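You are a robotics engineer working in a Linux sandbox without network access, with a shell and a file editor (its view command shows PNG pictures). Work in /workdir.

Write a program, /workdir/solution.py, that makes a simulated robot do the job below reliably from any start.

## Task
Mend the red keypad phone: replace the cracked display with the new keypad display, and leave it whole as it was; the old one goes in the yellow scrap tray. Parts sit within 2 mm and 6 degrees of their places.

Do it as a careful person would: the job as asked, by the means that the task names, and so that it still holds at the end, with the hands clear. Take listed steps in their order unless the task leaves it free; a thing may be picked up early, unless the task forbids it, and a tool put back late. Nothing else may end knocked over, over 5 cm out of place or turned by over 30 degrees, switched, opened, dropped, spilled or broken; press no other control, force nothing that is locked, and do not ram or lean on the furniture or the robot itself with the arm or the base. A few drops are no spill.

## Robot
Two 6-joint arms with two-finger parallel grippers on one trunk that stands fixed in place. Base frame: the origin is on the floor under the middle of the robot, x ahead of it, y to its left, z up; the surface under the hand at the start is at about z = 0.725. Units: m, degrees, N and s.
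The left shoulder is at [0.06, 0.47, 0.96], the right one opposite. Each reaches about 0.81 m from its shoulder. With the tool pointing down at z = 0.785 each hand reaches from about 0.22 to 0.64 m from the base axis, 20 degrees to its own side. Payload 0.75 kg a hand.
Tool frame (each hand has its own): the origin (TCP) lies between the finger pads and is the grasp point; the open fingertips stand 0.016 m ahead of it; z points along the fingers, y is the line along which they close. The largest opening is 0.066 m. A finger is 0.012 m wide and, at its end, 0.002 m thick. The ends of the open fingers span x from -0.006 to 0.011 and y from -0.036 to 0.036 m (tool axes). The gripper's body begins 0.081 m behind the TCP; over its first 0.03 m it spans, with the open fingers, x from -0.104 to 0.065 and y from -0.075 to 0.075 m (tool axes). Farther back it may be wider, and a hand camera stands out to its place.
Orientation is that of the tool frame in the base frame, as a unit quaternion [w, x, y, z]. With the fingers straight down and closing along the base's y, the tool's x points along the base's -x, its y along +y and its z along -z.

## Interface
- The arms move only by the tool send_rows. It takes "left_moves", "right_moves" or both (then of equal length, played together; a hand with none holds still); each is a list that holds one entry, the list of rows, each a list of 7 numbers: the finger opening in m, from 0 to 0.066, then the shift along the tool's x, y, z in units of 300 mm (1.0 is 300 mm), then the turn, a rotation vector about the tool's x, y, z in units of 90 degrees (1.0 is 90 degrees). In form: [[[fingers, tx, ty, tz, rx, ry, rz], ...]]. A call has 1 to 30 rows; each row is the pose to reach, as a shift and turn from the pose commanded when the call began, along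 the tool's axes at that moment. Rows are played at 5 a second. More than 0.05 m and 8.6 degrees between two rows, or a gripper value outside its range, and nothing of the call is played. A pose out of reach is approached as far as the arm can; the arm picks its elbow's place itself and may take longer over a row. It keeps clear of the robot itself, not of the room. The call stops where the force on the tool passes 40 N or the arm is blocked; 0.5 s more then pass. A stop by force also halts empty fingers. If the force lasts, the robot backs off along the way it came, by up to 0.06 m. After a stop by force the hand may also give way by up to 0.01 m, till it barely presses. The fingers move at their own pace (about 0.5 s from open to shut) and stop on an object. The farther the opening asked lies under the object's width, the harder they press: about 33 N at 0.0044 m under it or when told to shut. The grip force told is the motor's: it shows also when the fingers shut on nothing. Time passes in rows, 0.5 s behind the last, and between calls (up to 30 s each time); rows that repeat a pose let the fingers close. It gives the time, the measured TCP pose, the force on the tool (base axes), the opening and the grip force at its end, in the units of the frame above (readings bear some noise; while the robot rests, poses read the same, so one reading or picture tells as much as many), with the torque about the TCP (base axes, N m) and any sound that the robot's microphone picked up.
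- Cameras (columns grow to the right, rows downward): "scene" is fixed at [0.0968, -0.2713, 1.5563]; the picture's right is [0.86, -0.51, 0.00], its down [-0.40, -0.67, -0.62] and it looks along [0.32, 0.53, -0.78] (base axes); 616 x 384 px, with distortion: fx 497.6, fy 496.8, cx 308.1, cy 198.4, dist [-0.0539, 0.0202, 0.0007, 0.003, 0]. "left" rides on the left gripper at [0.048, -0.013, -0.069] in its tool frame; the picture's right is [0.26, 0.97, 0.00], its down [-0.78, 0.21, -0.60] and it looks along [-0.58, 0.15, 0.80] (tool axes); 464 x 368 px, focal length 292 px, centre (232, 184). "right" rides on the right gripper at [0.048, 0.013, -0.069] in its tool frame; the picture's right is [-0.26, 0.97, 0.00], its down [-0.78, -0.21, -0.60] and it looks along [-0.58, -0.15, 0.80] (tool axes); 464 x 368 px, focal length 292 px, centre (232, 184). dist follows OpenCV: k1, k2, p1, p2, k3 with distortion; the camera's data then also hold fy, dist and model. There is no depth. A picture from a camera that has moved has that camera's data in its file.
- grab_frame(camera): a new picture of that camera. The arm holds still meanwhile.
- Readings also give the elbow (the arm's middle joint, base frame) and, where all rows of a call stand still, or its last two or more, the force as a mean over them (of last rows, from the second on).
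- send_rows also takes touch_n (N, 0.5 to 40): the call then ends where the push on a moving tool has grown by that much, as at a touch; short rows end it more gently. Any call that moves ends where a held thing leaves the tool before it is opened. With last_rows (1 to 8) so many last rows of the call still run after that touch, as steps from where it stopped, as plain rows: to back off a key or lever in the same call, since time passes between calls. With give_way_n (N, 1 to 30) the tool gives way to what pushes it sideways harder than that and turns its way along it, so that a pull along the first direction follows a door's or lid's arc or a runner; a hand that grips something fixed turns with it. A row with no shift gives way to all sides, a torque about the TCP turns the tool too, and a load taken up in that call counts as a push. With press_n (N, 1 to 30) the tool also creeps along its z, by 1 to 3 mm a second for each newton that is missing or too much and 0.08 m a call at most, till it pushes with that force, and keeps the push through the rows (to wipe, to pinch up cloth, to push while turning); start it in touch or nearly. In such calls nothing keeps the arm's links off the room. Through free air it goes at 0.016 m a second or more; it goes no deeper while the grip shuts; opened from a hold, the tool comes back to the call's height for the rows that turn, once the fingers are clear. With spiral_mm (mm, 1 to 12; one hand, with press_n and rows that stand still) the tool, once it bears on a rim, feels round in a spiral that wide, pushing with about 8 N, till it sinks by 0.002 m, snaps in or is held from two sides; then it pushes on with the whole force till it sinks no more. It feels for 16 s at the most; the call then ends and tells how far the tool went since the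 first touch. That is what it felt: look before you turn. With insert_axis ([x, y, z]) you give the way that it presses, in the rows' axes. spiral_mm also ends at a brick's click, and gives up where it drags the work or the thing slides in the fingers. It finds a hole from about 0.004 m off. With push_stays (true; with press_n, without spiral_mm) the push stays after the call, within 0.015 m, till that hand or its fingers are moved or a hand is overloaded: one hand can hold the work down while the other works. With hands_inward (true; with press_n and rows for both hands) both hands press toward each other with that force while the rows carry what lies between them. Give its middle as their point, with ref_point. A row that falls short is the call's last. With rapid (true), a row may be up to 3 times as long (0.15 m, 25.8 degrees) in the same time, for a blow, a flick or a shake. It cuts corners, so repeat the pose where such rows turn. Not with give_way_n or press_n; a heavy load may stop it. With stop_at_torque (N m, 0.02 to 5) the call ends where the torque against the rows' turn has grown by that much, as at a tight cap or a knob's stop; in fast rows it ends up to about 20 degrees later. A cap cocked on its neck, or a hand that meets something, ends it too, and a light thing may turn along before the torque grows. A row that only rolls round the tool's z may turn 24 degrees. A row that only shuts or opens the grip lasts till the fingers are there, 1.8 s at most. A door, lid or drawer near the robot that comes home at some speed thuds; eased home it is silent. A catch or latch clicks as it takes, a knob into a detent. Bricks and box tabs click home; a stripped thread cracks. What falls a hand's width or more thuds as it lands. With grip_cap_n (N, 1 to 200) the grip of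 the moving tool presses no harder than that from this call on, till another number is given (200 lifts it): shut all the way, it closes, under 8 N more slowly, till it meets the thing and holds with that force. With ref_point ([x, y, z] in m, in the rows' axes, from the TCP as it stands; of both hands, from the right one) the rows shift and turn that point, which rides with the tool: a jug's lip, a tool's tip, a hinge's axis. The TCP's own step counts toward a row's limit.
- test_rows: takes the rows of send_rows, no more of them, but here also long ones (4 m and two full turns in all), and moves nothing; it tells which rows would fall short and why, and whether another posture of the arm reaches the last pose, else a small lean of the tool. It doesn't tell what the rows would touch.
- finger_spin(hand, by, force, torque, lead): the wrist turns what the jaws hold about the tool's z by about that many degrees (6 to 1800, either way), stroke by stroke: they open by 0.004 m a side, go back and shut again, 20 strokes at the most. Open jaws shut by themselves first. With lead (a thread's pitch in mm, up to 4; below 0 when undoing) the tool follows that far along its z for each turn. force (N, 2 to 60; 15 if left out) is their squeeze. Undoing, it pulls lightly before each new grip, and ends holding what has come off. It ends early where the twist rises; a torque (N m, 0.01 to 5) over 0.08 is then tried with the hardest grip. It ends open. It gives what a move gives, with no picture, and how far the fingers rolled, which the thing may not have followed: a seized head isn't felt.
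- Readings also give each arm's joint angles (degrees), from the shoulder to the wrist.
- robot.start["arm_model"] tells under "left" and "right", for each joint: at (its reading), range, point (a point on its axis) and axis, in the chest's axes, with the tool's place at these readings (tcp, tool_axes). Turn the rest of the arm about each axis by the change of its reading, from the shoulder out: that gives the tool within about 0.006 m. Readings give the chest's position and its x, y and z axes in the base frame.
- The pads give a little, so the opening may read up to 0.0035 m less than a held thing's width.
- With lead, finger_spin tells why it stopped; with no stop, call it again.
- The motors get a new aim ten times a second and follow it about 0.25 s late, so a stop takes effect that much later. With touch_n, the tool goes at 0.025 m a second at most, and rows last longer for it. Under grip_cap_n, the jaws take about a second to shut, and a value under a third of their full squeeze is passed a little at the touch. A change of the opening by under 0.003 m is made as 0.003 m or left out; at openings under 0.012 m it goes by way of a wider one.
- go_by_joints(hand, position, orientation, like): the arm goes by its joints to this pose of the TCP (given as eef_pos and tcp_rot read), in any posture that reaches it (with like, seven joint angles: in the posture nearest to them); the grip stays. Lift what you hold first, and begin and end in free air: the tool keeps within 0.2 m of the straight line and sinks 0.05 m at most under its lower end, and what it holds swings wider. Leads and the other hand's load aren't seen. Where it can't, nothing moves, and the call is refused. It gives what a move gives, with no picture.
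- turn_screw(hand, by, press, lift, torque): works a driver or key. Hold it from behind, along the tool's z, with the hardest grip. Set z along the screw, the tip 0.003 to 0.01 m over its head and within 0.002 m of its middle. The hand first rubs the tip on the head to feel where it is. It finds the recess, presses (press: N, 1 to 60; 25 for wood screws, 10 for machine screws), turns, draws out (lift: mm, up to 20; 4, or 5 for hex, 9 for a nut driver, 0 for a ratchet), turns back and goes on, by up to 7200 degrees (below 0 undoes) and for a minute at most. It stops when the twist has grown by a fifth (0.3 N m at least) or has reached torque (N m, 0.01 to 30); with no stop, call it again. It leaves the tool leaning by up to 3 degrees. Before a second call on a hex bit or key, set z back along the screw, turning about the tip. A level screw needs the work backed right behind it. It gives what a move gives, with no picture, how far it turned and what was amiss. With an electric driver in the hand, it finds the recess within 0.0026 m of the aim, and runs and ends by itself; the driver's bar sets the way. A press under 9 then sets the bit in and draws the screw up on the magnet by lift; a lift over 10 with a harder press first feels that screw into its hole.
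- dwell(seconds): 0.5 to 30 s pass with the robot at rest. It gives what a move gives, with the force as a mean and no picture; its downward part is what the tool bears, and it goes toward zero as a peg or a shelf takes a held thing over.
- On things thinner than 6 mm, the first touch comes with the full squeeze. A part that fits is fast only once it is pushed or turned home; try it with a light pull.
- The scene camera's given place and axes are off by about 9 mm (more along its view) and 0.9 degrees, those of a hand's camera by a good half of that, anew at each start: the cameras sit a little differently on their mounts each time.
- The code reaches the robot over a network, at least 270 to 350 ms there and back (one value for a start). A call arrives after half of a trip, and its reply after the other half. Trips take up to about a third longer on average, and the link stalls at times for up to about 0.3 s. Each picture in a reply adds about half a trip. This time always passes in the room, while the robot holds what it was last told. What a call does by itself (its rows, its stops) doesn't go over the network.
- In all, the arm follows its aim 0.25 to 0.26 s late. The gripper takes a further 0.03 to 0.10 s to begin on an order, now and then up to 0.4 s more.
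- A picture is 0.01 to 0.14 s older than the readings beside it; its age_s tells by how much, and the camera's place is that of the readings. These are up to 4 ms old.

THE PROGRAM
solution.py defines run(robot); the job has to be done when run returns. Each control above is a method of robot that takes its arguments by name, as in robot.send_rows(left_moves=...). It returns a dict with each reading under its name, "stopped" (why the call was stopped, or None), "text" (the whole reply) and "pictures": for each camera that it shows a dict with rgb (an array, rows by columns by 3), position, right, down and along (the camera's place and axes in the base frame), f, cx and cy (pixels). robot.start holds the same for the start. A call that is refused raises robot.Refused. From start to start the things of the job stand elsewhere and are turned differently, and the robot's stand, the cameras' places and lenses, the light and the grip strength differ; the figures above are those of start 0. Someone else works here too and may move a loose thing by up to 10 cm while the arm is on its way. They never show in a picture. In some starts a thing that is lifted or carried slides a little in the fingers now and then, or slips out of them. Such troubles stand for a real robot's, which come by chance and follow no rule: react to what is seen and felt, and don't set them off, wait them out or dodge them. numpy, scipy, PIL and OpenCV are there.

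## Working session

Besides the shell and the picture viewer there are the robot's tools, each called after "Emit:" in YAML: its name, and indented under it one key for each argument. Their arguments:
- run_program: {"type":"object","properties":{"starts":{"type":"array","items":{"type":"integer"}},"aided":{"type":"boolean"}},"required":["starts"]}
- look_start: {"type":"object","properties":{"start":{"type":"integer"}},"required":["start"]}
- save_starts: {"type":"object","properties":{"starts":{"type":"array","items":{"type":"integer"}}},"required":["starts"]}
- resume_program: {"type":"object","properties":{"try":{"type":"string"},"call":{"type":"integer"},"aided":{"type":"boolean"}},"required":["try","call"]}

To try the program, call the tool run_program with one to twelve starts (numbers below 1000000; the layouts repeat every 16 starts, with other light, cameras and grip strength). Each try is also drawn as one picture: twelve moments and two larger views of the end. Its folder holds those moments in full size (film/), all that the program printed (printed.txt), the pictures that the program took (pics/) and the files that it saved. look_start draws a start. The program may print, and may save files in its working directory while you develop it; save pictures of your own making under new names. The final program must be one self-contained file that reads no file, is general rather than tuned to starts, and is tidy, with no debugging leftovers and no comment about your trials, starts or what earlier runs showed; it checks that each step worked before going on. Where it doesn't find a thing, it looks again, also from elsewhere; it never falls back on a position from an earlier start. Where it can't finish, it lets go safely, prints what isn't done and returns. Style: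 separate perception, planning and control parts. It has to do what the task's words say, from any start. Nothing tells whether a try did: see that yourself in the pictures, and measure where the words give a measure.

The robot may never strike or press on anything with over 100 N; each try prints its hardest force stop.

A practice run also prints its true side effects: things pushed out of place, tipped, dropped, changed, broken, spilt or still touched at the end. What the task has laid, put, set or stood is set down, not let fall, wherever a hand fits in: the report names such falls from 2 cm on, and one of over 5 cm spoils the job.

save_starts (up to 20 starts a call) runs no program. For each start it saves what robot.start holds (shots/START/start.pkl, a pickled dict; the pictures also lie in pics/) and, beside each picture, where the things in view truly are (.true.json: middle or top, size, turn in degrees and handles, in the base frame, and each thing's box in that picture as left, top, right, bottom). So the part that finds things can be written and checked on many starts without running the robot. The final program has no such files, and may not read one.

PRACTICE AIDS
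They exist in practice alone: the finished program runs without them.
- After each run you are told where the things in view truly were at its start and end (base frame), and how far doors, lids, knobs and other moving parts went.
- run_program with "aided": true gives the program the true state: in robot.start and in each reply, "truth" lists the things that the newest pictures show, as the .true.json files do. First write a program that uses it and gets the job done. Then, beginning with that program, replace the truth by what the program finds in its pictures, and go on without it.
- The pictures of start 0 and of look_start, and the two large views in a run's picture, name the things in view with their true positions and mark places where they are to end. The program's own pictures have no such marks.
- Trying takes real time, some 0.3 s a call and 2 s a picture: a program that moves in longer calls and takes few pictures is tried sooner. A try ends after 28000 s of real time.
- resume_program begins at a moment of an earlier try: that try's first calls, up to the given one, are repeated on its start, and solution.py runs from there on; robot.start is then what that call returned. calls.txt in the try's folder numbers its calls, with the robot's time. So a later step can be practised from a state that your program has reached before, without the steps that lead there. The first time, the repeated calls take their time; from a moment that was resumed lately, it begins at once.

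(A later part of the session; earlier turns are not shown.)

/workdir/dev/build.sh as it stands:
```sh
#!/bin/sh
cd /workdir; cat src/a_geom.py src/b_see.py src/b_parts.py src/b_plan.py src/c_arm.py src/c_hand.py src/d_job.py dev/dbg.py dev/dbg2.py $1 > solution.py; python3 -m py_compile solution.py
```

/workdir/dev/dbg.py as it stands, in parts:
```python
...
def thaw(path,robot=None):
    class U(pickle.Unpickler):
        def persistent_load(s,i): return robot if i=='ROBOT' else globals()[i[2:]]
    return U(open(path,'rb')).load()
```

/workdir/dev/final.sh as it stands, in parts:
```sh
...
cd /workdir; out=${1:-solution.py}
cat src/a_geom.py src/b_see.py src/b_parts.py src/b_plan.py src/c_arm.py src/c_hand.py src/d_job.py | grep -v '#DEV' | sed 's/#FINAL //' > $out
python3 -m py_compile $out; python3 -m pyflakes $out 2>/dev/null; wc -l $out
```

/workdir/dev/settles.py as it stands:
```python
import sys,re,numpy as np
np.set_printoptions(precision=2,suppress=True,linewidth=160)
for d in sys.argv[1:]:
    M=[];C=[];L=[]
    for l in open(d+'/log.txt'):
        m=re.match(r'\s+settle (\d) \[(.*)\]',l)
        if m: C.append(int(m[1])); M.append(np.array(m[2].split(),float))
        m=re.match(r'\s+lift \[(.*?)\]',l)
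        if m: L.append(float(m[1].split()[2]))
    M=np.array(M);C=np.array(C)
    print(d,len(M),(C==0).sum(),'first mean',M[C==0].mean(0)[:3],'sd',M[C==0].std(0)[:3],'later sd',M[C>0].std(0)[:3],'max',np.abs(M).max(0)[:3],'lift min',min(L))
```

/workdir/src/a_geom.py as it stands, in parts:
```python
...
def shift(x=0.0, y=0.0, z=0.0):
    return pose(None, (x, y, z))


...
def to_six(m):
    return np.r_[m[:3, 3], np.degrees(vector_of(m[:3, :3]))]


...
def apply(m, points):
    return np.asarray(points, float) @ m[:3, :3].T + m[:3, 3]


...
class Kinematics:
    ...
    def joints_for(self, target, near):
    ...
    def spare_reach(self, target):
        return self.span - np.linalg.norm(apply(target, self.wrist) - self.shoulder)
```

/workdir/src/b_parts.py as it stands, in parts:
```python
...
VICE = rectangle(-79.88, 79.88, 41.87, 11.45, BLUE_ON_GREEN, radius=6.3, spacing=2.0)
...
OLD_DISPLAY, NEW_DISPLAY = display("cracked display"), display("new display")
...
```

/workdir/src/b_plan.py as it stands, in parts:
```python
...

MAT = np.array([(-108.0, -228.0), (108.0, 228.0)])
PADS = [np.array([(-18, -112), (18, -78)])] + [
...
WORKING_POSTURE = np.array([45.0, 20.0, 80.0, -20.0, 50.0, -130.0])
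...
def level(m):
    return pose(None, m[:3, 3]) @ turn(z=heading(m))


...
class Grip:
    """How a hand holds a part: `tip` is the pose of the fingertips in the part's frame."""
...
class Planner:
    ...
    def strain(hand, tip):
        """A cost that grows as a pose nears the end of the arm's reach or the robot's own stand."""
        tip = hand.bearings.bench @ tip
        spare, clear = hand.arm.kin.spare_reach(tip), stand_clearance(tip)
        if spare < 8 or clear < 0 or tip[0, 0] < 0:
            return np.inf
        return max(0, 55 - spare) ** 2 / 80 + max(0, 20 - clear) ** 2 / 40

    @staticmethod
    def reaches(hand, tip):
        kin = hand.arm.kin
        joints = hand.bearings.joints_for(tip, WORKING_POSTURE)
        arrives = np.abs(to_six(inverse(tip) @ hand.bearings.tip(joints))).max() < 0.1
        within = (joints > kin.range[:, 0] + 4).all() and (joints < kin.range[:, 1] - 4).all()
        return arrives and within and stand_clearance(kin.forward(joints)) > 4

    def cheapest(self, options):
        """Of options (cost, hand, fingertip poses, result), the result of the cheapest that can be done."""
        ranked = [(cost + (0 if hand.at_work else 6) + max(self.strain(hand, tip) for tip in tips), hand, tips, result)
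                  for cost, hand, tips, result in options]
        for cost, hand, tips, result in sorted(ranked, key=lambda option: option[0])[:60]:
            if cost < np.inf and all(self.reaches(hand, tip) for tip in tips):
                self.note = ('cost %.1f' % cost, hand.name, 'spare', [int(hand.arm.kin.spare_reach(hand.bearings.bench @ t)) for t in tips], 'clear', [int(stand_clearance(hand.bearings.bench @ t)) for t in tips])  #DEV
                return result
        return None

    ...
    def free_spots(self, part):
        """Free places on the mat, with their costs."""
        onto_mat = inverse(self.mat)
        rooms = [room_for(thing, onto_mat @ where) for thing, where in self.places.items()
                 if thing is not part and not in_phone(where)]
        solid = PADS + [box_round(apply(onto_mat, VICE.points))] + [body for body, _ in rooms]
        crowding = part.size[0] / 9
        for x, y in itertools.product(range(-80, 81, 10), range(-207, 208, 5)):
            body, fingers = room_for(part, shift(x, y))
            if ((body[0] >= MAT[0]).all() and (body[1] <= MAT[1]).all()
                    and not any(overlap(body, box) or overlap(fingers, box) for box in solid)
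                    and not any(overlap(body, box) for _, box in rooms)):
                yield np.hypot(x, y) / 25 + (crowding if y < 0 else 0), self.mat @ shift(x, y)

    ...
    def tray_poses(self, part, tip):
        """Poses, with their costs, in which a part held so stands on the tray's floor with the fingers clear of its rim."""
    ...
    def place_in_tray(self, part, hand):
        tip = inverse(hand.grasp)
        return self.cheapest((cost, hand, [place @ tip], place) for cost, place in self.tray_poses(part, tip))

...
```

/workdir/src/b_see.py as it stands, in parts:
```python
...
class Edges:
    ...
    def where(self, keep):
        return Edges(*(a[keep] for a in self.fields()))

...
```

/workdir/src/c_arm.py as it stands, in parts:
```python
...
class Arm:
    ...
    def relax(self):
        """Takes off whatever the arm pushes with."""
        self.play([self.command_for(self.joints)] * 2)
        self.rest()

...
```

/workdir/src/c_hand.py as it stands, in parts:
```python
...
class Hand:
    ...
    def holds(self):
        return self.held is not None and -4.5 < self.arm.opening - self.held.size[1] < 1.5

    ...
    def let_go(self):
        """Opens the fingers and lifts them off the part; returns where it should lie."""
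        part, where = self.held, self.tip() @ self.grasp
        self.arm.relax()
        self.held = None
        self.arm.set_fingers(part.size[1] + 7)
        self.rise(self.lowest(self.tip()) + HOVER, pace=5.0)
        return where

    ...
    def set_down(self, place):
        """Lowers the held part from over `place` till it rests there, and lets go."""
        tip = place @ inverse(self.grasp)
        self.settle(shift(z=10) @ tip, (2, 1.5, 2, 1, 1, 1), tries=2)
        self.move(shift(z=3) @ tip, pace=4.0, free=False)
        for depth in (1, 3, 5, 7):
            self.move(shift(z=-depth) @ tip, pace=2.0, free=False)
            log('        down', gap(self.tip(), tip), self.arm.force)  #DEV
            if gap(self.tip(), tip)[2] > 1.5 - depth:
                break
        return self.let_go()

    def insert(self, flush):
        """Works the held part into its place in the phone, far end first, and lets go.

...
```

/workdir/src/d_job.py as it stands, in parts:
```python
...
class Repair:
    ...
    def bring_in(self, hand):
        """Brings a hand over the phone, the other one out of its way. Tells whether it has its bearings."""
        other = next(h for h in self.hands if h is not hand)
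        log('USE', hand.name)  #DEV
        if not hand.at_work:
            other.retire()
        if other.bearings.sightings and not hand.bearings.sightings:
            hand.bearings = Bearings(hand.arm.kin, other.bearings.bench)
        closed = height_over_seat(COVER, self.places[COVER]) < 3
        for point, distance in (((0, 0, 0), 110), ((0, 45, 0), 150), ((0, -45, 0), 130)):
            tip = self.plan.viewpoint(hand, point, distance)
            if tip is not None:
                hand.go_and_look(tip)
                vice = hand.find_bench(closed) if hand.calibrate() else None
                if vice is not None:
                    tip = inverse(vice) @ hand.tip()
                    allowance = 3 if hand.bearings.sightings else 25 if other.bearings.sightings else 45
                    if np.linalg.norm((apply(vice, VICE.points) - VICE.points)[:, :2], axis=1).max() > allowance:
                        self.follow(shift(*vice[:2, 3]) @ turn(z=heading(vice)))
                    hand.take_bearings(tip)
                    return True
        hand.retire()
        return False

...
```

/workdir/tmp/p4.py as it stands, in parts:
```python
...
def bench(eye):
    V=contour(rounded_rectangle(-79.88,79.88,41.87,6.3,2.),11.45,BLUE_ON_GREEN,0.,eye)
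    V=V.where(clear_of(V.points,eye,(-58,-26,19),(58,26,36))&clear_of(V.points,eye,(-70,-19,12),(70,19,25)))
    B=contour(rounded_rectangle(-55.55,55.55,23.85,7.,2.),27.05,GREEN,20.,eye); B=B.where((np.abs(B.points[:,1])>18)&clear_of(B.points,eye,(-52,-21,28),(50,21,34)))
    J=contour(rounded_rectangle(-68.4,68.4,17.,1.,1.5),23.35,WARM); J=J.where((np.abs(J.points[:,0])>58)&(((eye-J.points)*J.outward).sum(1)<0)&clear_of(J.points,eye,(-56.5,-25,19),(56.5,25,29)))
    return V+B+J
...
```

```bash
cd /workdir; awk '/STEP 4 /,/STEP 7 /' runs/056_start6/log.txt | grep -v "truth \(grey\|keypad\|red\|new\|phone\|yellow\|white\|cracked\)" | cut -c1-190 | head -48; sed -n 1,30p dev/off.py
```

```text
STEP 4 take_off bezel call 66 t 91.3
        rise [ 0.45 -0.04 -0.23  0.14 -0.13 -0.09]
PARK bezel left 30 [ 60. -77.] cost 24.7 left spare [120, 34, 120, 114] clear [94, 129, 94, 95]
        travel [-2.04  1.5  -1.44  0.25  0.44  0.01]
    v017 bezel off [-0.02 -0.03  0.37  0.02 -0.3   0.01] 0.99 244 / 1.00 308 dpred [ 0.65 -0.2   0.41]
        settle 0 [-0.1  -0.01 -0.65  0.07  0.33 -0.02]
    v018 bezel off [-0.05  0.    0.35 -0.   -0.3   0.02] 0.99 243 / 1.00 247 dpred [-0.05  0.21 -0.17]
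        settle 0 [-0.61  1.27 -0.41  0.1   0.22  0.31]
        settle 1 [-0.56  0.94 -0.85  0.29 -0.11  0.01]
        settle 2 [ 0.37  0.6  -0.52  0.08  0.33 -0.04]
        settle 3 [ 0.2  -0.41  0.43 -0.09  0.11  0.14]
        settle 4 [ 0.91 -0.22  0.45 -0.22  0.01 -0.25]
        settle 5 [ 0.93 -0.65  0.17 -0.04 -0.11 -0.08]
    v019 bezel off [-0.03  0.01  0.25  0.   -0.25 -0.03] 0.98 242 / 1.00 225 dpred [-0.32 -0.02 -0.05]
        before [  0.61  -0.67   3.64  -0.02 -29.76  -0.05]
      TEXT ['heard: pop']
        lift [ 0.88 -0.98 13.88 -0.33 -0.13 -0.08] [ 0.9 -2.2 -0.9]
TROUBLE the fingers do not hold the bezel
      truth steel display bezel [0.441, 0.073, 0.762] -89.0 2
STEP 5 take_off bezel call 95 t 128.1
      TEXT ['stopped in row 1 (left hand): the held thing left the tool; the commanded pose is now the measured one']
TROUBLE a move ended early (stopped in row 1 (left hand): the held thing left the tool; the commanded pose is now the measured one)
      truth steel display bezel [0.441, 0.073, 0.762] -89.0 2
STEP 6 take_off bezel call 96 t 128.8
        rise [ 0.27 -1.21 -1.72 -0.1  -0.13 -0.49]
USE left
        travel [-1.22  2.2   0.04  0.44  0.15  0.51]
   bench [-0.11 -0.18  0.18 -0.05 -0.02  0.08] 0.93 350 [117, 117, 324, 324, 324]
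        travel [ 1.41  3.66 -0.21  0.24  0.35  0.26]
   spot v021 bezel [(array([24.,  3., 31., -0.,  0.,  1.]), '0.99 0.99'), (array([ 27., 141.,   5.,   1.,   0., 180.]), '0.67 0.29'), (array([24.,  3., 31., -0., -0.,  1.]), '0.99 0.99'), (a
PARK bezel left 30 [ 60. -77.] cost 25.0 left spare [121, 34, 119, 114] clear [93, 130, 94, 96]
        travel [-0.76 -2.35 -1.18 -0.15 -0.02  0.01]
    v022 bezel off [-0.43  2.62  2.03 -1.36 -0.29  0.89] 0.99 244 / 1.00 322 dpred [-0.1   0.06  0.29]
        settle 0 [-0.71 -0.1  -0.46 -0.13  0.25  0.15]
    v023 bezel off [-0.44  2.59  2.04 -1.74 -0.43  0.91] 0.99 244 / 1.00 267 dpred [ 0.28 -0.21  0.09]
        settle 0 [-0.01  0.05  0.12  0.01  0.03  0.04]
    v024 bezel off [-0.45  2.59  2.01 -2.   -0.31  0.92] 0.99 243 / 1.00 237 dpred [ 0.2  -1.05  0.12]
        before [  0.2   -1.12   3.66   1.67 -29.75  -0.63]
        lift [-0.38 -1.18 13.72 -0.21  0.12 -0.04] [ 1.5 -2.1 -1.2]
    v025 bezel off [-0.77  1.68 15.67 -2.09  0.28  0.7 ] 0.95 205 / 1.00 225 dpred [-0.24  1.17 -0.28]
        grasp [  0.31   0.07   4.     1.78 -30.33  -0.13] op 40.8 F [ 1.5 -2.1 -1.2]
        travel [-1.74  0.92  2.11 -0.16  0.22  0.02]
    v026 bezel at [ 58.19 -76.07  47.25  -0.54  -0.29  -0.03] 0.99 214
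        grasp [  0.39   0.03   3.86   2.16 -29.82  -0.18] op 40.8 F [-3.2  3.3  0.2]
        settle 0 [ 0.3  -0.4   0.48 -0.1  -0.18  0.08]
        down [-0.11  0.1   1.85 -0.1  -0.06  0.08] [-2.8  5.1  1.5]
        rise [-0.25 -0.17 -3.23  0.15  0.24 -0.06]
        rise [ 0.71  0.08  0.85  0.03 -0.12 -0.11]
import os,sys,glob
os.chdir('/workdir/tmp')
for f in ('../src/a_geom.py','../src/b_see.py','../src/b_parts.py','../dev/dbg.py'): exec(open(f).read())
os.chdir('/workdir')
def getv(f):
    d=pickle.load(open(glob.glob(f)[0],'rb')); v=View(list(d['pictures'].values())[0]); v.d=d; v.rgb=list(d['pictures'].values())[0]['rgb']
    v.M=d['mount']@inverse(d['tip']); v.name=os.path.basename(glob.glob(f)[0]); return v
def rect(v,z,x0,x1,y0,y1,s=8,M=None,d=10,gain=1):
    M=v.M if M is None else M
    xs=np.arange(x1,x0,-1/s); ys=np.arange(y1,y0,-1/s)
    X,Y=np.meshgrid(xs,ys,indexing='ij'); uv=v.project(apply(M,np.stack([X,Y,X*0+z],-1)))
    im=cv2.remap(v.rgb[:,:,::-1],uv[...,0].astype(np.float32),uv[...,1].astype(np.float32),cv2.INTER_CUBIC)
    im=np.clip(im*float(gain),0,255).astype(np.uint8)
    for x in range(int(np.ceil(x0/d))*d,int(x1)+1,d):
        r=int(round((x1-x)*s)); cv2.line(im,(0,r),(10,r),(255,255,0),1); cv2.putText(im,str(x),(12,r+4),0,0.4,(255,255,0),1)
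        for y in range(int(np.ceil(y0/d))*d,int(y1)+1,d): cv2.circle(im,(int(round((y1-y)*s)),r),1,(255,0,255),-1)
    for y in range(int(np.ceil(y0/d))*d,int(y1)+1,d):
        u=int(round((y1-y)*s)); cv2.line(im,(u,0),(u,10),(255,255,0),1); cv2.putText(im,str(y),(u-10,22),0,0.4,(255,255,0),1)
    return im
def tile(ims,cols,out='tmp/m.png'):
    H=max(i.shape[0] for i in ims); W=max(i.shape[1] for i in ims)
    ims=[cv2.copyMakeBorder(i,0,H-i.shape[0],0,W-i.shape[1],cv2.BORDER_CONSTANT) for i in ims]
    while len(ims)%cols: ims.append(ims[0]*0)
    cv2.imwrite(out,np.vstack([np.hstack(ims[i:i+cols]) for i in range(0,len(ims),cols)]))
import re
KEY={'cover':'COVER','keypad':'KEYS','bezel':'BEZEL','cracked':'OLD_DISPLAY','new':'NEW_DISPLAY','scrap':'TRAY'}
def logged(run,which):
    """(view, kind, pose in W) for the logged fits of a thing"""
    for l in open(run+'/log.txt'):
        m=re.match(r'\s+(v\d+) (\w+).*? (off|at) \[(.*?)\] ([\d.]+)',l)
```

```bash
cd /workdir; cat > dev/ed.py <<'EOF'
def sub(path, a, b, n=1):
    s=open(path).read()
    assert s.count(a)>=1, (path,a)
    assert n!=1 or s.count(a)==1, (path,a,s.count(a))
    open(path,'w').write(s.replace(a,b))
EOF
cat > tmp/p1.py <<'EOF'
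import os,sys
os.chdir('/workdir/tmp')
for f in ('a_geom','b_see','b_parts','b_plan','c_arm','c_hand','d_job'): exec(open('../src/%s.py'%f).read())
exec(open('../dev/dbg.py').read())
os.chdir('/workdir')
J,_,_,_=thaw('runs/056_start1/s5.state')
P=J.plan; part=OLD_DISPLAY; where=J.places[part]
h=J.hands[0]; print(h.arm.kin.range)
for lean in (27,30,31,33,36):
    g=Grip(h,part,lean,0)
    opts=sorted([(c+P.strain(h,pl@g.tip),i,pl) for i,(c,pl) in enumerate(P.tray_poses(part,g.tip))],key=lambda o:o[0])
    print(lean,'finite',sum(o[0]<1e9 for o in opts))
    for c,i,pl in opts[:3]:
        if c<1e9: print('   ',round(c,1),to_six(pl).round(),h.bearings.joints_for(pl@g.tip,WORKING_POSTURE).round(),P.reaches(h,pl@g.tip),int(h.arm.kin.spare_reach(h.bearings.bench@pl@g.tip)))
for hh in J.hands:
  print(hh.name,[(l,int(hh.arm.kin.spare_reach(hh.bearings.bench@where@Grip(hh,part,l,0).tip))) for l in (0,12,24,36)])
EOF
python3 tmp/p1.py
```

```text
[[-175.  175.]
 [-104.   70.]
 [   2.  178.]
 [-175.  175.]
 [-105.  126.]
 [-175.  175.]]
27 finite 5
    17.3 [   4. -186.    9.   -6.  -14.  -59.] [  54.   67.   47.    4.   26. -189.] False 28
    20.0 [   2. -185.    9.   -7.  -13.  -71.] [  51.   68.   44.   23.   31. -217.] False 23
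    20.0 [   3. -187.    9.   -4.  -15.  -48.] [  57.   68.   45.  -19.   28. -157.] False 26
30 finite 8
    13.4 [   4. -186.    9.   -6.  -14.  -59.] [  54.   66.   51.    6.   20. -191.] False 36
    15.4 [   2. -185.    9.   -7.  -13.  -71.] [  51.   67.   48.   30.   27. -224.] False 30
    15.8 [   3. -187.    9.   -4.  -15.  -48.] [  58.   66.   50.  -25.   22. -151.] False 33
31 finite 8
    12.5 [   4. -186.    9.   -6.  -14.  -59.] [  54.   65.   52.    7.   18. -192.] False 38
    14.2 [   2. -185.    9.   -7.  -13.  -71.] [  51.   67.   49.   33.   25. -227.] False 32
    14.8 [   3. -187.    9.   -4.  -15.  -48.] [  58.   66.   51.  -28.   21. -149.] False 36
33 finite 11
    11.0 [   4. -186.    9.   -6.  -14.  -59.] [  54.   65.   54.   10.   14. -195.] False 42
    12.2 [   3. -185.    9.   -7.  -13.  -71.] [  51.   66.   51.   39.   23. -233.] False 36
    13.1 [   3. -187.    9.   -4.  -15.  -48.] [  58.   66.   53.  -34.   17. -142.] True 40
36 finite 13
    9.7 [   4. -186.    9.   -6.  -14.  -59.] [  54.   64.   57.   19.    9. -204.] False 48
    10.1 [   3. -185.    9.   -7.  -13.  -71.] [  50.   66.   54.   51.   20. -245.] False 42
    11.5 [   3. -187.    9.   -4.  -15.  -48.] [  58.   65.   56.  -48.   13. -128.] True 46
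left [(0, 15), (12, 47), (24, 76), (36, 99)]
right [(0, -70), (12, -42), (24, -17), (36, 2)]
```

```bash
cd /workdir; ls dev tmp shots | tr '\n' ' ' | cut -c1-2500; echo; grep -l "parking" tmp/*.py dev/*.py
```

```text
dev: base.py build.sh dbg.py dbg2.py e1.py e10.py e11.py e12.py e13.py e14.py e15.py e16.py e17.py e18.py e19.py e2.py e20.py e21.py e3.py e30.py e31.py e4.py e40.py e41.py e5.py e6.py e7.py e8.py e9.py ed.py final.sh geo.py grasps.py kin.py last.sh m0.py m1.py m2.py mont.py off.py plot.py res.sh rig.py settles.py sum.sh vis.py  shots: 0 1 10 11 12 13 14 15 2 3 4 5 6 7 8 9  tmp: __pycache__ a.png b1.py b2.py ba1.py bz1.py c1.py f1.py f2.py f3.py final.py g1.py j1.py j2.py k.py k2.py k3.py log.txt m.png m0.png m1.png m2.png m_res.py p1.py p2.py p3.py p4.py pl.py poses3.pkl q1.py q2.py q3.py r1.py s1.py sag1.py sag2.py sag3.py t1.py tab.py 

tmp/final.py
tmp/pl.py
```

```bash
cd /workdir; cat tmp/pl.py; python3 - <<'EOF'
import sys; sys.path.insert(0,'dev')
from ed import sub
sub('src/b_plan.py','''    def reaches(hand, tip):''','''    def reaches(hand, tip, margin):''')
sub('src/b_plan.py','''(joints > kin.range[:, 0] + 4).all() and (joints < kin.range[:, 1] - 4).all()''','''(joints > kin.range[:, 0] + margin).all() and (joints < kin.range[:, 1] - margin).all()''')
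sub('src/b_plan.py','''    def cheapest(self, options):
        """Of options (cost, hand, fingertip poses, result), the result of the cheapest that can be done."""''','''    def cheapest(self, options, margin=6.5):
        """Of options (cost, hand, fingertip poses, result), the result of the cheapest that keeps the joints `margin` off their stops."""''')
sub('src/b_plan.py','''all(self.reaches(hand, tip) for tip in tips)''','''all(self.reaches(hand, tip, margin) for tip in tips)''')
sub('src/b_plan.py','''self.cheapest((cost, hand, [place @ tip], place) for cost, place in self.tray_poses(part, tip))''','''self.cheapest(((cost, hand, [place @ tip], place) for cost, place in self.tray_poses(part, tip)), 2.0)''')
sub('src/d_job.py','''                    allowance = 3 if hand.bearings.sightings else 25 if other.bearings.sightings else 45
                    if np.linalg.norm((apply(vice, VICE.points) - VICE.points)[:, :2], axis=1).max() > allowance:
''','''                    allowance = 3 if hand.bearings.sightings else 35 if other.bearings.sightings else np.inf
                    if np.linalg.norm((apply(vice, VICE.points) - VICE.points)[:, :2], axis=1).max() > allowance:
''')
sub('src/c_hand.py','''        self.arm.relax()
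        self.held = None
''','''        if self.holds():
            self.arm.relax()
        self.held = None
''')
sub('src/c_hand.py','''                break
        return self.let_go()

    def insert''','''                break
        part, where = self.held, self.let_go()
        return shift(z=apply(where, part.corners)[:, 2].min() - where[2, 3]) @ level(where)

    def insert''')
EOF
```

```text
import os,json,glob; os.chdir('/workdir/tmp'); open('log.txt','w').close()
exec(open('/workdir/solution.py').read())
class Fake: Refused=KeyError
for i in (0,1,2,4,5,6,8,9,10,11,12,13):
    _BEAT[0]=time.time()
    r=Fake(); r.start=pickle.load(open(f'/workdir/shots/{i}/start.pkl','rb'))
    T=json.load(open(glob.glob(f'/workdir/shots/{i}/pics/*scene.true.json')[0])); T=T if isinstance(T,list) else T['things']; T={t['name']:t for t in T}
    c=np.array(T['phone vice']['centre'])*1000; c[2]=729; J=Repair(r); t0=time.time()
    for h in J.hands: h.bearings=Bearings(h.arm.kin,shift(*c))
    t=T['yellow scrap tray']; J.places[TRAY]=shift(*(np.array(t['centre'][:2])*1000-c[:2]))@turn(z=t['yaw']+90); J.places[NEW_DISPLAY]=shift(0,-95,7)
    out=[]
    def work(h):
        for o in J.hands: o.at_work=o is h
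    for p in (COVER,KEYS,BEZEL):
        g,s=J.plan.parking(p,p.seat); J.places[p]=s; work(g.hand); out.append('%s%d(%d,%d)'%(g.hand.name[0],g.lean,*s[:2,3]))
    g=J.plan.scrapping(OLD_DISPLAY,OLD_DISPLAY.seat); out.append(g and '%s%d'%(g.hand.name[0],g.lean)); g and work(g.hand)
    for p in (NEW_DISPLAY,BEZEL,KEYS,COVER):
        g=J.plan.fitting(p,J.places[p]); out.append(g and '%s%d'%(g.hand.name[0],g.lean)); g and work(g.hand)
    print(i,c[:2],out,'%.1fs'%(time.time()-t0),flush=True)
```

```bash
cd /workdir; dev/build.sh dev/m0.py; timeout 500 python3 tmp/pl.py
```

```text
0 [370. 170.] ['l9(0,143)', 'l3(0,73)', 'l9(0,203)', 'l9', 'l9', 'l9', 'l3', 'l9'] 0.5s
1 [470.  70.] ['l9(0,143)', 'l9(0,73)', 'l15(0,203)', None, None, 'l15', 'l9', 'l9'] 0.7s
2 [370.  20.] ['l9(0,143)', 'l3(0,73)', 'l9(0,203)', 'r18', 'r18', 'l9', 'l3', 'l9'] 0.6s
4 [320.  20.] ['l3(20,143)', 'l0(10,73)', 'l-6(0,203)', 'r6', 'r-3', 'l-6', 'l0', 'l3'] 0.6s
5 [370. 120.] ['l9(0,143)', 'l3(0,73)', 'l9(0,203)', 'l15', 'l9', 'l9', 'l3', 'l9'] 0.5s
6 [420.  70.] ['l9(0,143)', 'l9(0,73)', 'l9(0,203)', 'l-6', 'l21', 'l9', 'l9', 'l9'] 1.1s
8 [370. -30.] ['l18(0,143)', 'l9(0,73)', 'l21(0,203)', 'r9', 'r9', 'l21', 'l9', 'l18'] 0.6s
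9 [470. -30.] ['l36(0,143)', 'r15(-60,-77)', 'r24(60,-77)', 'r21', 'r24', 'r24', 'r15', 'l36'] 0.5s
10 [520. 120.] ['l12(0,143)', 'l9(0,73)', 'l15(0,203)', 'l33', 'l27', 'l15', 'l9', 'l12'] 0.5s
11 [420. 120.] ['l9(0,143)', 'l9(0,73)', 'l9(0,203)', 'l24', 'l9', 'l9', 'l9', 'l9'] 0.5s
12 [420. 170.] ['l9(0,143)', 'l9(0,73)', 'l9(0,203)', 'l15', 'l9', 'l9', 'l9', 'l9'] 0.5s
13 [420. -30.] ['l24(0,143)', 'l21(0,73)', 'r15(60,-77)', 'r12', 'r15', 'r15', 'l21', 'l24'] 1.0s
```

```bash
cd /workdir; python3 - <<'EOF'
import sys; sys.path.insert(0,'dev')
from ed import sub
sub('src/b_plan.py','margin=6.5','margin=4.0')
sub('src/b_plan.py','''self.tray_poses(part, tip)), 2.0)''','''self.tray_poses(part, tip)), 1.5)''')
sub('src/b_plan.py','range(-207, 208, 5)','range(-207, 209, 5)')
sub('src/b_plan.py','MAT = np.array([(-108.0, -228.0), (108.0, 228.0)])','MAT = np.array([(-108.0, -228.0), (108.0, 232.0)])')
EOF
dev/build.sh dev/m0.py
```

```text
(no output)
```

Emit:
run_program:
  starts: [5,7,8,11,12,14,15,3]
  aided: true

```text
start 5: the program ran to its end; ended at 450 s after 325 calls; force stops 0; side effects: none; picture: runs/057_start5/film.png
truly, at the start (base frame, m): new keypad display middle [0.368, 0.025, 0.738], turned -90.0 degrees; grey keypad middle [0.343, 0.12, 0.763], turned -90.0 degrees; keypad phone body middle [0.37, 0.12, 0.753], turned -90.0 degrees; steel display bezel middle [0.392, 0.12, 0.76], turned -90.0 degrees; red front cover middle [0.37, 0.12, 0.76], turned -90.0 degrees; cracked display middle [0.392, 0.12, 0.758], turned -90.0 degrees; scrap top [0.37, -0.06, 0.733], turned -90.0 degrees; yellow scrap tray middle [0.37, -0.06, 0.74], turned -90.0 degrees; charger switch middle [0.525, -0.2, 0.747], turned to -12.0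 degrees (shut -12.0, open 12.0); phone vice middle [0.37, 0.12, 0.742], turned -90.0 degrees; red screwdriver middle [0.57, -0.037, 0.732], turned -86.0 degrees; green repair mat middle [0.37, 0.12, 0.73], turned -90.0 degrees; battery charger middle [0.57, -0.17, 0.737], turned -90.0 degrees; spare battery middle [0.55, 0.215, 0.727], turned -84.0 degrees; spare battery middle [0.574, 0.045, 0.727], turned -88.0 degrees; spare battery middle [0.562, 0.13, 0.727], turned -93.0 degrees
truly, at the end (base frame, m): new keypad display middle [0.391, 0.12, 0.758], turned -90.0 degrees; grey keypad middle [0.342, 0.12, 0.763], turned -90.0 degrees; steel display bezel middle [0.391, 0.12, 0.76], turned -90.0 degrees; red front cover middle [0.37, 0.12, 0.76], turned -90.0 degrees; heat knob middle [0.563, -0.507, 0.761], turned to 0.0 degrees (shut 0.0, open 120.0); charger switch middle [0.525, -0.2, 0.747], turned to -12.0 degrees (shut -12.0, open 12.0); phone vice middle [0.37, 0.12, 0.742], turned -90.0 degrees; green repair mat middle [0.37, 0.12, 0.73], turned -90.0 degrees; spare battery middle [0.55, 0.215, 0.727], turned -84.0 degrees; battery charger middle [0.57, -0.17, 0.737], turned -90.0 degrees; yellow scrap tray middle [0.37, -0.06, 0.74], turned -90.0 degrees; spare battery middle [0.562, 0.13, 0.727], turned -93.0 degrees
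truly, parts that move: charger switch turns from -12 (shut) to 12 (open) degrees: -12 at the start, -12 to -12 on the way, -12 at the end; heat knob turns from 0 (shut) to 120 (open) degrees: 0 at the start, 0 to 0 on the way, 0 at the end

start 7: the program ran to its end; ended at 399 s after 277 calls; force stops 0; side effects: none; picture: runs/057_start7/film.png
truly, at the start (base frame, m): new keypad display middle [0.367, 0.075, 0.738], turned -90.0 degrees; grey keypad middle [0.342, 0.17, 0.763], turned -90.0 degrees; keypad phone body middle [0.37, 0.17, 0.753], turned -90.0 degrees; steel display bezel middle [0.391, 0.17, 0.76], turned -90.0 degrees; red front cover middle [0.37, 0.17, 0.76], turned -90.0 degrees; cracked display middle [0.391, 0.17, 0.758], turned -90.0 degrees; scrap top [0.37, -0.01, 0.733], turned -90.0 degrees; yellow scrap tray middle [0.37, -0.01, 0.74], turned -90.0 degrees; spare battery middle [0.55, 0.265, 0.727], turned -84.0 degrees; phone vice middle [0.37, 0.17, 0.742], turned -90.0 degrees; green repair mat middle [0.37, 0.17, 0.73], turned -90.0 degrees; charger switch middle [0.525, -0.15, 0.747], turned to -12.0 degrees (shut -12.0, open 12.0); spare battery middle [0.562, 0.18, 0.727], turned -93.0 degrees; stand rest middle [0.653, 0.592, 0.764], turned to 0.0 degrees (shut -15.0, open 30.0); red screwdriver middle [0.57, 0.013, 0.732], turned -86.0 degrees; battery charger middle [0.57, -0.12, 0.737], turned -90.0 degrees
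truly, at the end (base frame, m): new keypad display middle [0.391, 0.17, 0.758], turned -90.0 degrees; grey keypad middle [0.342, 0.17, 0.763], turned -90.0 degrees; keypad phone body middle [0.37, 0.17, 0.753], turned -90.0 degrees; steel display bezel middle [0.391, 0.17, 0.76], turned -90.0 degrees; red front cover middle [0.37, 0.17, 0.76], turned -90.0 degrees; phone vice middle [0.37, 0.17, 0.742], turned -90.0 degrees; heat knob middle [0.563, -0.457, 0.761], turned to 0.0 degrees (shut 0.0, open 120.0); green repair mat middle [0.37, 0.17, 0.73], turned -90.0 degrees; spare battery middle [0.55, 0.265, 0.727], turned -84.0 degrees; spare battery middle [0.562, 0.18, 0.727], turned -93.0 degrees; battery charger middle [0.57, -0.12, 0.737], turned -90.0 degrees; stand rest middle [0.653, 0.592, 0.764], turned to 0.0 degrees (shut -15.0, open 30.0); yellow cleaning sponge middle [0.665, 0.215, 0.733]; yellow scrap tray middle [0.37, -0.01, 0.74], turned -90.0 degrees; spare battery middle [0.574, 0.095, 0.727], turned -88.0 degrees
truly, parts that move: charger switch turns from -12 (shut) to 12 (open) degrees: -12 at the start, -12 to -12 on the way, -12 at the end; stand rest turns from -15 (shut) to 30 (open) degrees: 0 at the start, 0 to 0 on the way, 0 at the end; heat knob turns from 0 (shut) to 120 (open) degrees: 0 at the start, 0 to 0 on the way, 0 at the end

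start 8: the program ran to its end; ended at 126 s after 85 calls; force stops 0; side effects: none; picture: runs/057_start8/film.png
truly, at the start (base frame, m): new keypad display middle [0.367, -0.125, 0.738], turned -90.0 degrees; grey keypad middle [0.342, -0.03, 0.763], turned -90.0 degrees; keypad phone body middle [0.37, -0.03, 0.753], turned -90.0 degrees; steel display bezel middle [0.391, -0.03, 0.76], turned -90.0 degrees; red front cover middle [0.37, -0.03, 0.76], turned -90.0 degrees; cracked display middle [0.391, -0.03, 0.758], turned -90.0 degrees; scrap top [0.37, -0.21, 0.733], turned -90.0 degrees; yellow scrap tray middle [0.37, -0.21, 0.74], turned -90.0 degrees; charger switch middle [0.525, -0.35, 0.747], turned to -12.0 degrees (shut -12.0, open 12.0); red screwdriver middle [0.57, -0.187, 0.732], turned -86.0 degrees; battery charger middle [0.57, -0.32, 0.737], turned -90.0 degrees; phone vice middle [0.37, -0.03, 0.742], turned -90.0 degrees; green repair mat middle [0.37, -0.03, 0.73], turned -90.0 degrees; spare battery middle [0.574, -0.105, 0.727], turned -88.0 degrees; spare battery middle [0.55, 0.065, 0.727], turned -84.0 degrees; spare battery middle [0.562, -0.02, 0.727], turned -93.0 degrees
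truly, at the end (base frame, m): new keypad display middle [0.368, -0.125, 0.738], turned -90.0 degrees; white key board middle [0.343, -0.029, 0.759], turned -90.0 degrees; grey keypad middle [0.342, -0.029, 0.763], turned -90.0 degrees; keypad phone body middle [0.37, -0.029, 0.753], turned -90.0 degrees; steel display bezel middle [0.391, -0.029, 0.76], turned -90.0 degrees; red front cover middle [0.368, 0.113, 0.733], turned -90.0 degrees; cracked display middle [0.391, -0.029, 0.758], turned -90.0 degrees; scrap top [0.37, -0.21, 0.733], turned -90.0 degrees; yellow scrap tray middle [0.37, -0.21, 0.74], turned -90.0 degrees; charger switch middle [0.525, -0.35, 0.747], turned to -12.0 degrees (shut -12.0, open 12.0); battery charger middle [0.57, -0.32, 0.737], turned -90.0 degrees; stand rest middle [0.653, 0.392, 0.764], turned to 0.0 degrees (shut -15.0, open 30.0); phone stand middle [0.672, 0.38, 0.74], turned -152.0 degrees; phone vice middle [0.37, -0.029, 0.742], turned -90.0 degrees; green repair mat middle [0.37, -0.03, 0.73], turned -90.0 degrees; spare battery middle [0.574, -0.105, 0.727], turned -88.0 degrees
truly, parts that move: charger switch turns from -12 (shut) to 12 (open) degrees: -12 at the start, -12 to -12 on the way, -12 at the end; stand rest turns from -15 (shut) to 30 (open) degrees: 0 at the start, 0 to 0 on the way, 0 at the end; heat knob turns from 0 (shut) to 120 (open) degrees: 0 at the start, 0 to 0 on the way, 0 at the end
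trouble: the vice is not where it was
trouble: the vice is not where it was
trouble: the vice is not where it was
trouble: the vice is not where it was
trouble: the vice is not where it was
trouble: the vice is not where it was
not done: take off the keypad with the key board
not done: take off the bezel
not done: lay the cracked display in the scrap tray
not done: fit the new display
not done: fit the bezel
not done: fit the keypad with the key board
not done: fit the cover

start 11: the program ran to its end; ended at 400 s after 282 calls; force stops 0; side effects: none; picture: runs/057_start11/film.png
truly, at the start (base frame, m): new keypad display middle [0.417, 0.025, 0.738], turned -90.0 degrees; grey keypad middle [0.392, 0.12, 0.763], turned -90.0 degrees; keypad phone body middle [0.42, 0.12, 0.753], turned -90.0 degrees; steel display bezel middle [0.441, 0.12, 0.76], turned -90.0 degrees; red front cover middle [0.42, 0.12, 0.76], turned -90.0 degrees; cracked display middle [0.441, 0.12, 0.758], turned -90.0 degrees; scrap top [0.42, -0.06, 0.733], turned -90.0 degrees; yellow scrap tray middle [0.42, -0.06, 0.74], turned -90.0 degrees; phone vice middle [0.42, 0.12, 0.742], turned -90.0 degrees; green repair mat middle [0.42, 0.12, 0.73], turned -90.0 degrees; charger switch middle [0.575, -0.2, 0.747], turned to -12.0 degrees (shut -12.0, open 12.0); spare battery middle [0.6, 0.215, 0.727], turned -84.0 degrees; red screwdriver middle [0.62, -0.037, 0.732], turned -86.0 degrees; battery charger middle [0.62, -0.17, 0.737], turned -90.0 degrees; spare battery middle [0.624, 0.045, 0.727], turned -88.0 degrees; spare battery middle [0.612, 0.13, 0.727], turned -93.0 degrees
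truly, at the end (base frame, m): new keypad display middle [0.441, 0.121, 0.758], turned -90.0 degrees; grey keypad middle [0.392, 0.121, 0.763], turned -90.0 degrees; keypad phone body middle [0.419, 0.121, 0.753], turned -90.0 degrees; steel display bezel middle [0.441, 0.121, 0.76], turned -90.0 degrees; red front cover middle [0.419, 0.121, 0.76], turned -90.0 degrees; cracked display middle [0.423, -0.063, 0.735], turned -138.0 degrees; phone vice middle [0.419, 0.121, 0.742], turned -90.0 degrees; green repair mat middle [0.42, 0.12, 0.73], turned -90.0 degrees; heat knob middle [0.613, -0.507, 0.761], turned to 0.0 degrees (shut 0.0, open 120.0); spare battery middle [0.6, 0.215, 0.727], turned -84.0 degrees; yellow scrap tray middle [0.42, -0.06, 0.74], turned -90.0 degrees; battery charger middle [0.62, -0.17, 0.737], turned -90.0 degrees; spare battery middle [0.612, 0.13, 0.727], turned -93.0 degrees
truly, parts that move: charger switch turns from -12 (shut) to 12 (open) degrees: -12 at the start, -12 to -12 on the way, -12 at the end; stand rest turns from -15 (shut) to 30 (open) degrees: 0 at the start, 0 to 0 on the way, 0 at the end; heat knob turns from 0 (shut) to 120 (open) degrees: 0 at the start, 0 to 0 on the way, 0 at the end

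start 12: the program ran to its end; ended at 401 s after 280 calls; force stops 0; side effects: none; picture: runs/057_start12/film.png
truly, at the start (base frame, m): new keypad display middle [0.417, 0.075, 0.738], turned -90.0 degrees; grey keypad middle [0.392, 0.17, 0.763], turned -90.0 degrees; keypad phone body middle [0.42, 0.17, 0.753], turned -90.0 degrees; steel display bezel middle [0.441, 0.17, 0.76], turned -90.0 degrees; red front cover middle [0.42, 0.17, 0.76], turned -90.0 degrees; cracked display middle [0.441, 0.17, 0.758], turned -90.0 degrees; scrap top [0.42, -0.01, 0.733], turned -90.0 degrees; yellow scrap tray middle [0.42, -0.01, 0.74], turned -90.0 degrees; phone vice middle [0.42, 0.17, 0.742], turned -90.0 degrees; green repair mat middle [0.42, 0.17, 0.73], turned -90.0 degrees; spare battery middle [0.6, 0.265, 0.727], turned -84.0 degrees; charger switch middle [0.575, -0.15, 0.747], turned to -12.0 degrees (shut -12.0, open 12.0); spare battery middle [0.612, 0.18, 0.727], turned -93.0 degrees; red screwdriver middle [0.62, 0.013, 0.732], turned -86.0 degrees; battery charger middle [0.62, -0.12, 0.737], turned -90.0 degrees; yellow cleaning sponge middle [0.715, 0.215, 0.733]
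truly, at the end (base frame, m): new keypad display middle [0.441, 0.17, 0.758], turned -90.0 degrees; grey keypad middle [0.392, 0.17, 0.763], turned -90.0 degrees; keypad phone body middle [0.42, 0.17, 0.753], turned -90.0 degrees; steel display bezel middle [0.441, 0.17, 0.76], turned -90.0 degrees; red front cover middle [0.42, 0.17, 0.76], turned -90.0 degrees; cracked display middle [0.421, -0.01, 0.735], turned -138.0 degrees; scrap top [0.42, -0.01, 0.733], turned -90.0 degrees; phone vice middle [0.42, 0.17, 0.742], turned -90.0 degrees; green repair mat middle [0.42, 0.17, 0.73], turned -90.0 degrees; heat knob middle [0.613, -0.457, 0.761], turned to 0.0 degrees (shut 0.0, open 120.0); spare battery middle [0.6, 0.265, 0.727], turned -84.0 degrees; charger switch middle [0.575, -0.15, 0.747], turned to -12.0 degrees (shut -12.0, open 12.0); spare battery middle [0.612, 0.18, 0.727], turned -93.0 degrees
truly, parts that move: charger switch turns from -12 (shut) to 12 (open) degrees: -12 at the start, -12 to -12 on the way, -12 at the end; heat knob turns from 0 (shut) to 120 (open) degrees: 0 at the start, 0 to 0 on the way, 0 at the end

start 14: the program ran to its end; ended at 425 s after 302 calls; force stops 0; side effects: none; picture: runs/057_start14/film.png
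truly, at the start (base frame, m): new keypad display middle [0.467, -0.025, 0.738], turned -90.0 degrees; grey keypad middle [0.443, 0.07, 0.763], turned -90.0 degrees; keypad phone body middle [0.47, 0.07, 0.753], turned -90.0 degrees; steel display bezel middle [0.492, 0.07, 0.76], turned -90.0 degrees; red front cover middle [0.47, 0.07, 0.76], turned -90.0 degrees; cracked display middle [0.492, 0.07, 0.758], turned -90.0 degrees; scrap top [0.47, -0.11, 0.733], turned -90.0 degrees; yellow scrap tray middle [0.47, -0.11, 0.74], turned -90.0 degrees; phone vice middle [0.47, 0.07, 0.742], turned -90.0 degrees; green repair mat middle [0.47, 0.07, 0.73], turned -90.0 degrees; charger switch middle [0.625, -0.25, 0.747], turned to -12.0 degrees (shut -12.0, open 12.0); spare battery middle [0.65, 0.165, 0.727], turned -84.0 degrees
truly, at the end (base frame, m): new keypad display middle [0.491, 0.07, 0.758], turned -90.0 degrees; grey keypad middle [0.442, 0.07, 0.763], turned -90.0 degrees; keypad phone body middle [0.469, 0.07, 0.753], turned -90.0 degrees; steel display bezel middle [0.491, 0.07, 0.76], turned -91.0 degrees; red front cover middle [0.469, 0.07, 0.76], turned -90.0 degrees; cracked display middle [0.475, -0.116, 0.735], turned -139.0 degrees; scrap top [0.47, -0.109, 0.733], turned -90.0 degrees; yellow scrap tray middle [0.47, -0.109, 0.74], turned -90.0 degrees; charger switch middle [0.625, -0.25, 0.747], turned to -12.0 degrees (shut -12.0, open 12.0); phone vice middle [0.469, 0.07, 0.742], turned -90.0 degrees; green repair mat middle [0.47, 0.07, 0.73], turned -90.0 degrees; heat knob middle [0.663, -0.557, 0.761], turned to 0.0 degrees (shut 0.0, open 120.0); battery charger middle [0.67, -0.22, 0.737], turned -90.0 degrees
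truly, parts that move: charger switch turns from -12 (shut) to 12 (open) degrees: -12 at the start, -12 to -12 on the way, -12 at the end; heat knob turns from 0 (shut) to 120 (open) degrees: 0 at the start, 0 to 0 on the way, 0 at the end; stand rest turns from -15 (shut) to 30 (open) degrees: 0 at the start, 0 to 0 on the way, 0 at the end

start 15: the program ran to its end; ended at 453 s after 309 calls; force stops 0; side effects: none; picture: runs/057_start15/film.png
truly, at the start (base frame, m): new keypad display middle [0.467, -0.025, 0.738], turned -90.0 degrees; grey keypad middle [0.443, 0.07, 0.763], turned -90.0 degrees; keypad phone body middle [0.47, 0.07, 0.753], turned -90.0 degrees; steel display bezel middle [0.492, 0.07, 0.76], turned -90.0 degrees; red front cover middle [0.47, 0.07, 0.76], turned -90.0 degrees; cracked display middle [0.492, 0.07, 0.758], turned -90.0 degrees; scrap top [0.47, -0.11, 0.733], turned -90.0 degrees; yellow scrap tray middle [0.47, -0.11, 0.74], turned -90.0 degrees; phone vice middle [0.47, 0.07, 0.742], turned -90.0 degrees; green repair mat middle [0.47, 0.07, 0.73], turned -90.0 degrees; charger switch middle [0.625, -0.25, 0.747], turned to -12.0 degrees (shut -12.0, open 12.0)
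truly, at the end (base frame, m): new keypad display middle [0.491, 0.07, 0.758], turned -90.0 degrees; grey keypad middle [0.442, 0.07, 0.763], turned -90.0 degrees; keypad phone body middle [0.47, 0.07, 0.753], turned -90.0 degrees; steel display bezel middle [0.491, 0.07, 0.76], turned -91.0 degrees; red front cover middle [0.47, 0.07, 0.76], turned -90.0 degrees; cracked display middle [0.474, -0.113, 0.735], turned -138.0 degrees; yellow scrap tray middle [0.47, -0.11, 0.74], turned -90.0 degrees; charger switch middle [0.625, -0.25, 0.747], turned to -12.0 degrees (shut -12.0, open 12.0); phone vice middle [0.47, 0.07, 0.742], turned -90.0 degrees; green repair mat middle [0.47, 0.07, 0.73], turned -90.0 degrees; heat knob middle [0.663, -0.557, 0.761], turned to 0.0 degrees (shut 0.0, open 120.0); battery charger middle [0.67, -0.22, 0.737], turned -90.0 degrees
truly, parts that move: charger switch turns from -12 (shut) to 12 (open) degrees: -12 at the start, -12 to -12 on the way, -12 at the end; heat knob turns from 0 (shut) to 120 (open) degrees: 0 at the start, 0 to 0 on the way, 0 at the end; stand rest turns from -15 (shut) to 30 (open) degrees: 0 at the start, 0 to 0 on the way, 0 at the end

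start 3: the program ran to its end; ended at 415 s after 290 calls; force stops 0; side effects: none; picture: runs/057_start3/film.png
truly, at the start (base frame, m): new keypad display middle [0.367, 0.075, 0.738], turned -90.0 degrees; grey keypad middle [0.342, 0.17, 0.763], turned -90.0 degrees; keypad phone body middle [0.37, 0.17, 0.753], turned -90.0 degrees; steel display bezel middle [0.391, 0.17, 0.76], turned -90.0 degrees; red front cover middle [0.37, 0.17, 0.76], turned -90.0 degrees; cracked display middle [0.391, 0.17, 0.758], turned -90.0 degrees; scrap top [0.345, -0.014, 0.733], turned -102.0 degrees; yellow scrap tray middle [0.345, -0.014, 0.74], turned -102.0 degrees; phone vice middle [0.37, 0.17, 0.742], turned -90.0 degrees; green repair mat middle [0.37, 0.17, 0.73], turned -90.0 degrees; spare battery middle [0.55, 0.265, 0.727], turned -84.0 degrees; charger switch middle [0.525, -0.15, 0.747], turned to -12.0 degrees (shut -12.0, open 12.0); red screwdriver middle [0.57, 0.013, 0.732], turned -86.0 degrees; stand rest middle [0.653, 0.592, 0.764], turned to 0.0 degrees (shut -15.0, open 30.0); battery charger middle [0.57, -0.12, 0.737], turned -90.0 degrees; spare battery middle [0.562, 0.18, 0.727], turned -93.0 degrees
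truly, at the end (base frame, m): new keypad display middle [0.391, 0.17, 0.758], turned -90.0 degrees; grey keypad middle [0.342, 0.17, 0.763], turned -90.0 degrees; keypad phone body middle [0.37, 0.17, 0.753], turned -90.0 degrees; steel display bezel middle [0.391, 0.17, 0.76], turned -90.0 degrees; red front cover middle [0.37, 0.17, 0.76], turned -90.0 degrees; cracked display middle [0.345, -0.018, 0.735], turned -5.0 degrees; phone vice middle [0.37, 0.17, 0.742], turned -90.0 degrees; heat knob middle [0.563, -0.457, 0.761], turned to 0.0 degrees (shut 0.0, open 120.0); green repair mat middle [0.37, 0.17, 0.73], turned -90.0 degrees; spare battery middle [0.55, 0.265, 0.727], turned -84.0 degrees; spare battery middle [0.562, 0.18, 0.727], turned -93.0 degrees; battery charger middle [0.57, -0.12, 0.737], turned -90.0 degrees; stand rest middle [0.653, 0.592, 0.764], turned to 0.0 degrees (shut -15.0, open 30.0); yellow cleaning sponge middle [0.665, 0.215, 0.733]; yellow scrap tray middle [0.345, -0.014, 0.74], turned -102.0 degrees; spare battery middle [0.574, 0.095, 0.727], turned -88.0 degrees
truly, parts that move: charger switch turns from -12 (shut) to 12 (open) degrees: -12 at the start, -12 to -12 on the way, -12 at the end; stand rest turns from -15 (shut) to 30 (open) degrees: 0 at the start, 0 to 0 on the way, 0 at the end; heat knob turns from 0 (shut) to 120 (open) degrees: 0 at the start, 0 to 0 on the way, 0 at the end
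```

```bash
cd /workdir; grep -v "truth\|settle\|rise\|travel" runs/057_start8/log.txt | sed -n 8,36p | cut -c1-170; python3 dev/settles.py runs/057*; for d in runs/057*; do grep -h " / " $d/log.txt | sed 's/.* \/ //' | awk '{print $1, $2}' | sort -n | head -3 | tr '\n' ';'; echo; done
```

```text
   spot v004 new display [(array([  1., -96.,   7.,   0.,   1.,  -0.]), '0.88 0.88')]
STEP 2 take_off cover call 9 t 13.5
USE left
   mount [-1.37  1.33  4.12 -0.13 -0.14  0.29] 0.95 110 [0.14 0.08 0.25 0.27 0.26 0.19]
   bench [  4.22 -12.3    5.34  -2.17   0.44   7.07] 0.99 649 [17, 84, 92, 118, 123, 153, 345, 345, 643, 643]
PARK cover left 15 [ 10. 143.] cost 7.8 left spare [46, 172, 46, 44] clear [22, 17, 22, 25]
    v007 cover off [ 0.32 -0.18  0.36  0.17  0.07  0.01] 0.98 260 / 1.00 120 dpred [ 1.31 -0.41  0.61]
    v008 cover off [ 0.48 -0.17  0.39  0.22  0.13 -0.01] 0.99 257 / 1.00 114 dpred [0.21 0.12 0.13]
    v009 cover off [ 0.27 -0.16  0.33  0.25  0.03  0.03] 0.97 241 / 1.00 101 dpred [-0.12 -0.01 -0.09]
        before [ -0.31  -0.56   4.    -0.35 -14.94   0.05]
      TEXT ['heard: pop']
        lift [ 0.24 -0.54 12.55 -0.08  0.13 -0.24] [ 0.9 -1.7 -0.4]
    v010 cover off [ 0.69 -0.46 12.67  0.12 -0.21 -0.35] 0.89 202 / 1.00 23 dpred [ 0.08 -1.02 -0.29]
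        grasp [ -0.64   0.07   4.44   0.05 -14.46  -0.05] op 47.4 F [ 0.9 -1.7 -0.4]
    v011 cover at [ 10.84 142.71  43.55  -0.2   -0.18  -0.  ] 0.92 208
        grasp [ -0.73   0.03   4.46   0.07 -14.5   -0.03] op 47.4 F [ 0.7 -0.7 -0.9]
        down [ 0.2   0.08  0.31  0.04 -0.15  0.14] [-2.1  2.2  3.3]
        down [ 0.33 -0.12  0.22  0.03 -0.27  0.14] [-2.4  1.6  6.9]
    v012 cover at [ 10.06 142.94   0.69   0.16   0.15   0.19] 0.94 243
STEP 3 take_off keypad with the key board call 50 t 71.5
PARK keypad with the key board left 3 [ 0. 73.] cost 8.2 left spare [41, 94, 41, 37] clear [13, 32, 13, 18]
    vice 0.90 165 / 0.34 56 dpred [ 0.78  0.2  -0.5 ]
TROUBLE the vice is not where it was
STEP 4 take_off keypad with the key board call 53 t 77.1
USE left
   bench [-0.47  0.04  0.39  0.22 -0.1  -0.25] 1.00 385 [142, 142, 385, 385, 385]
   spot v015 keypad with the key board [(array([-29.,   2.,  26.,  -0.,   1.,  -0.]), '0.95 0.95'), (array([   6.,  -99.,   -4.,   -1.,    0., -180.]), '0.61 0.61'), (arr
PARK keypad with the key board left 3 [ 0. 73.] cost 8.1 left spare [43, 95, 41, 37] clear [14, 28, 13, 19]
    vice 0.84 154 / 0.23 34 dpred [ 0.45  0.01 -0.46]
runs/057_start11 29 26 first mean [ 0.01  0.11 -0.01] sd [0.7  0.61 0.38] later sd [0.22 0.27 0.15] max [1.64 1.24 1.08] lift min 11.38
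runs/057_start12 28 26 first mean [ 0.16 -0.05  0.01] sd [0.48 0.66 0.23] later sd [0.04 0.01 0.38] max [1.23 1.62 0.51] lift min 12.7
runs/057_start14 36 26 first mean [ 0.06 -0.25  0.06] sd [0.53 0.85 0.45] later sd [0.7  0.66 0.51] max [1.47 1.96 1.2 ] lift min 10.68
runs/057_start15 37 27 first mean [-0.36  0.21  0.02] sd [0.7  0.61 0.74] later sd [0.95 0.66 0.38] max [1.71 1.75 1.67] lift min 10.69
runs/057_start3 31 26 first mean [0.13 0.18 0.01] sd [0.53 0.62 0.22] later sd [0.55 0.81 0.23] max [1.04 1.61 0.47] lift min 11.6
runs/057_start5 43 27 first mean [-0.21  0.19 -0.29] sd [0.57 0.48 0.59] later sd [0.54 0.84 0.56] max [1.17 1.85 1.76] lift min 12.38
runs/057_start7 27 26 first mean [ 0.2 -0.1  0.1] sd [0.63 0.52 0.25] later sd [0. 0. 0.] max [1.33 1.02 0.61] lift min 12.11
runs/057_start8 6 3 first mean [ 0.3  -0.23 -0.32] sd [0.45 0.45 0.15] later sd [0.22 0.59 0.71] max [0.93 0.75 0.9 ] lift min 12.55
0.95 163;0.96 158;0.96 164;
0.97 133;0.98 130;0.98 132;
0.96 233;0.96 235;0.97 245;
0.94 223;0.95 211;0.96 155;
0.96 164;0.97 160;0.98 163;
0.96 159;0.96 218;0.97 149;
0.97 140;0.97 170;0.97 175;
0.23 34;0.23 34;0.24 34;
```

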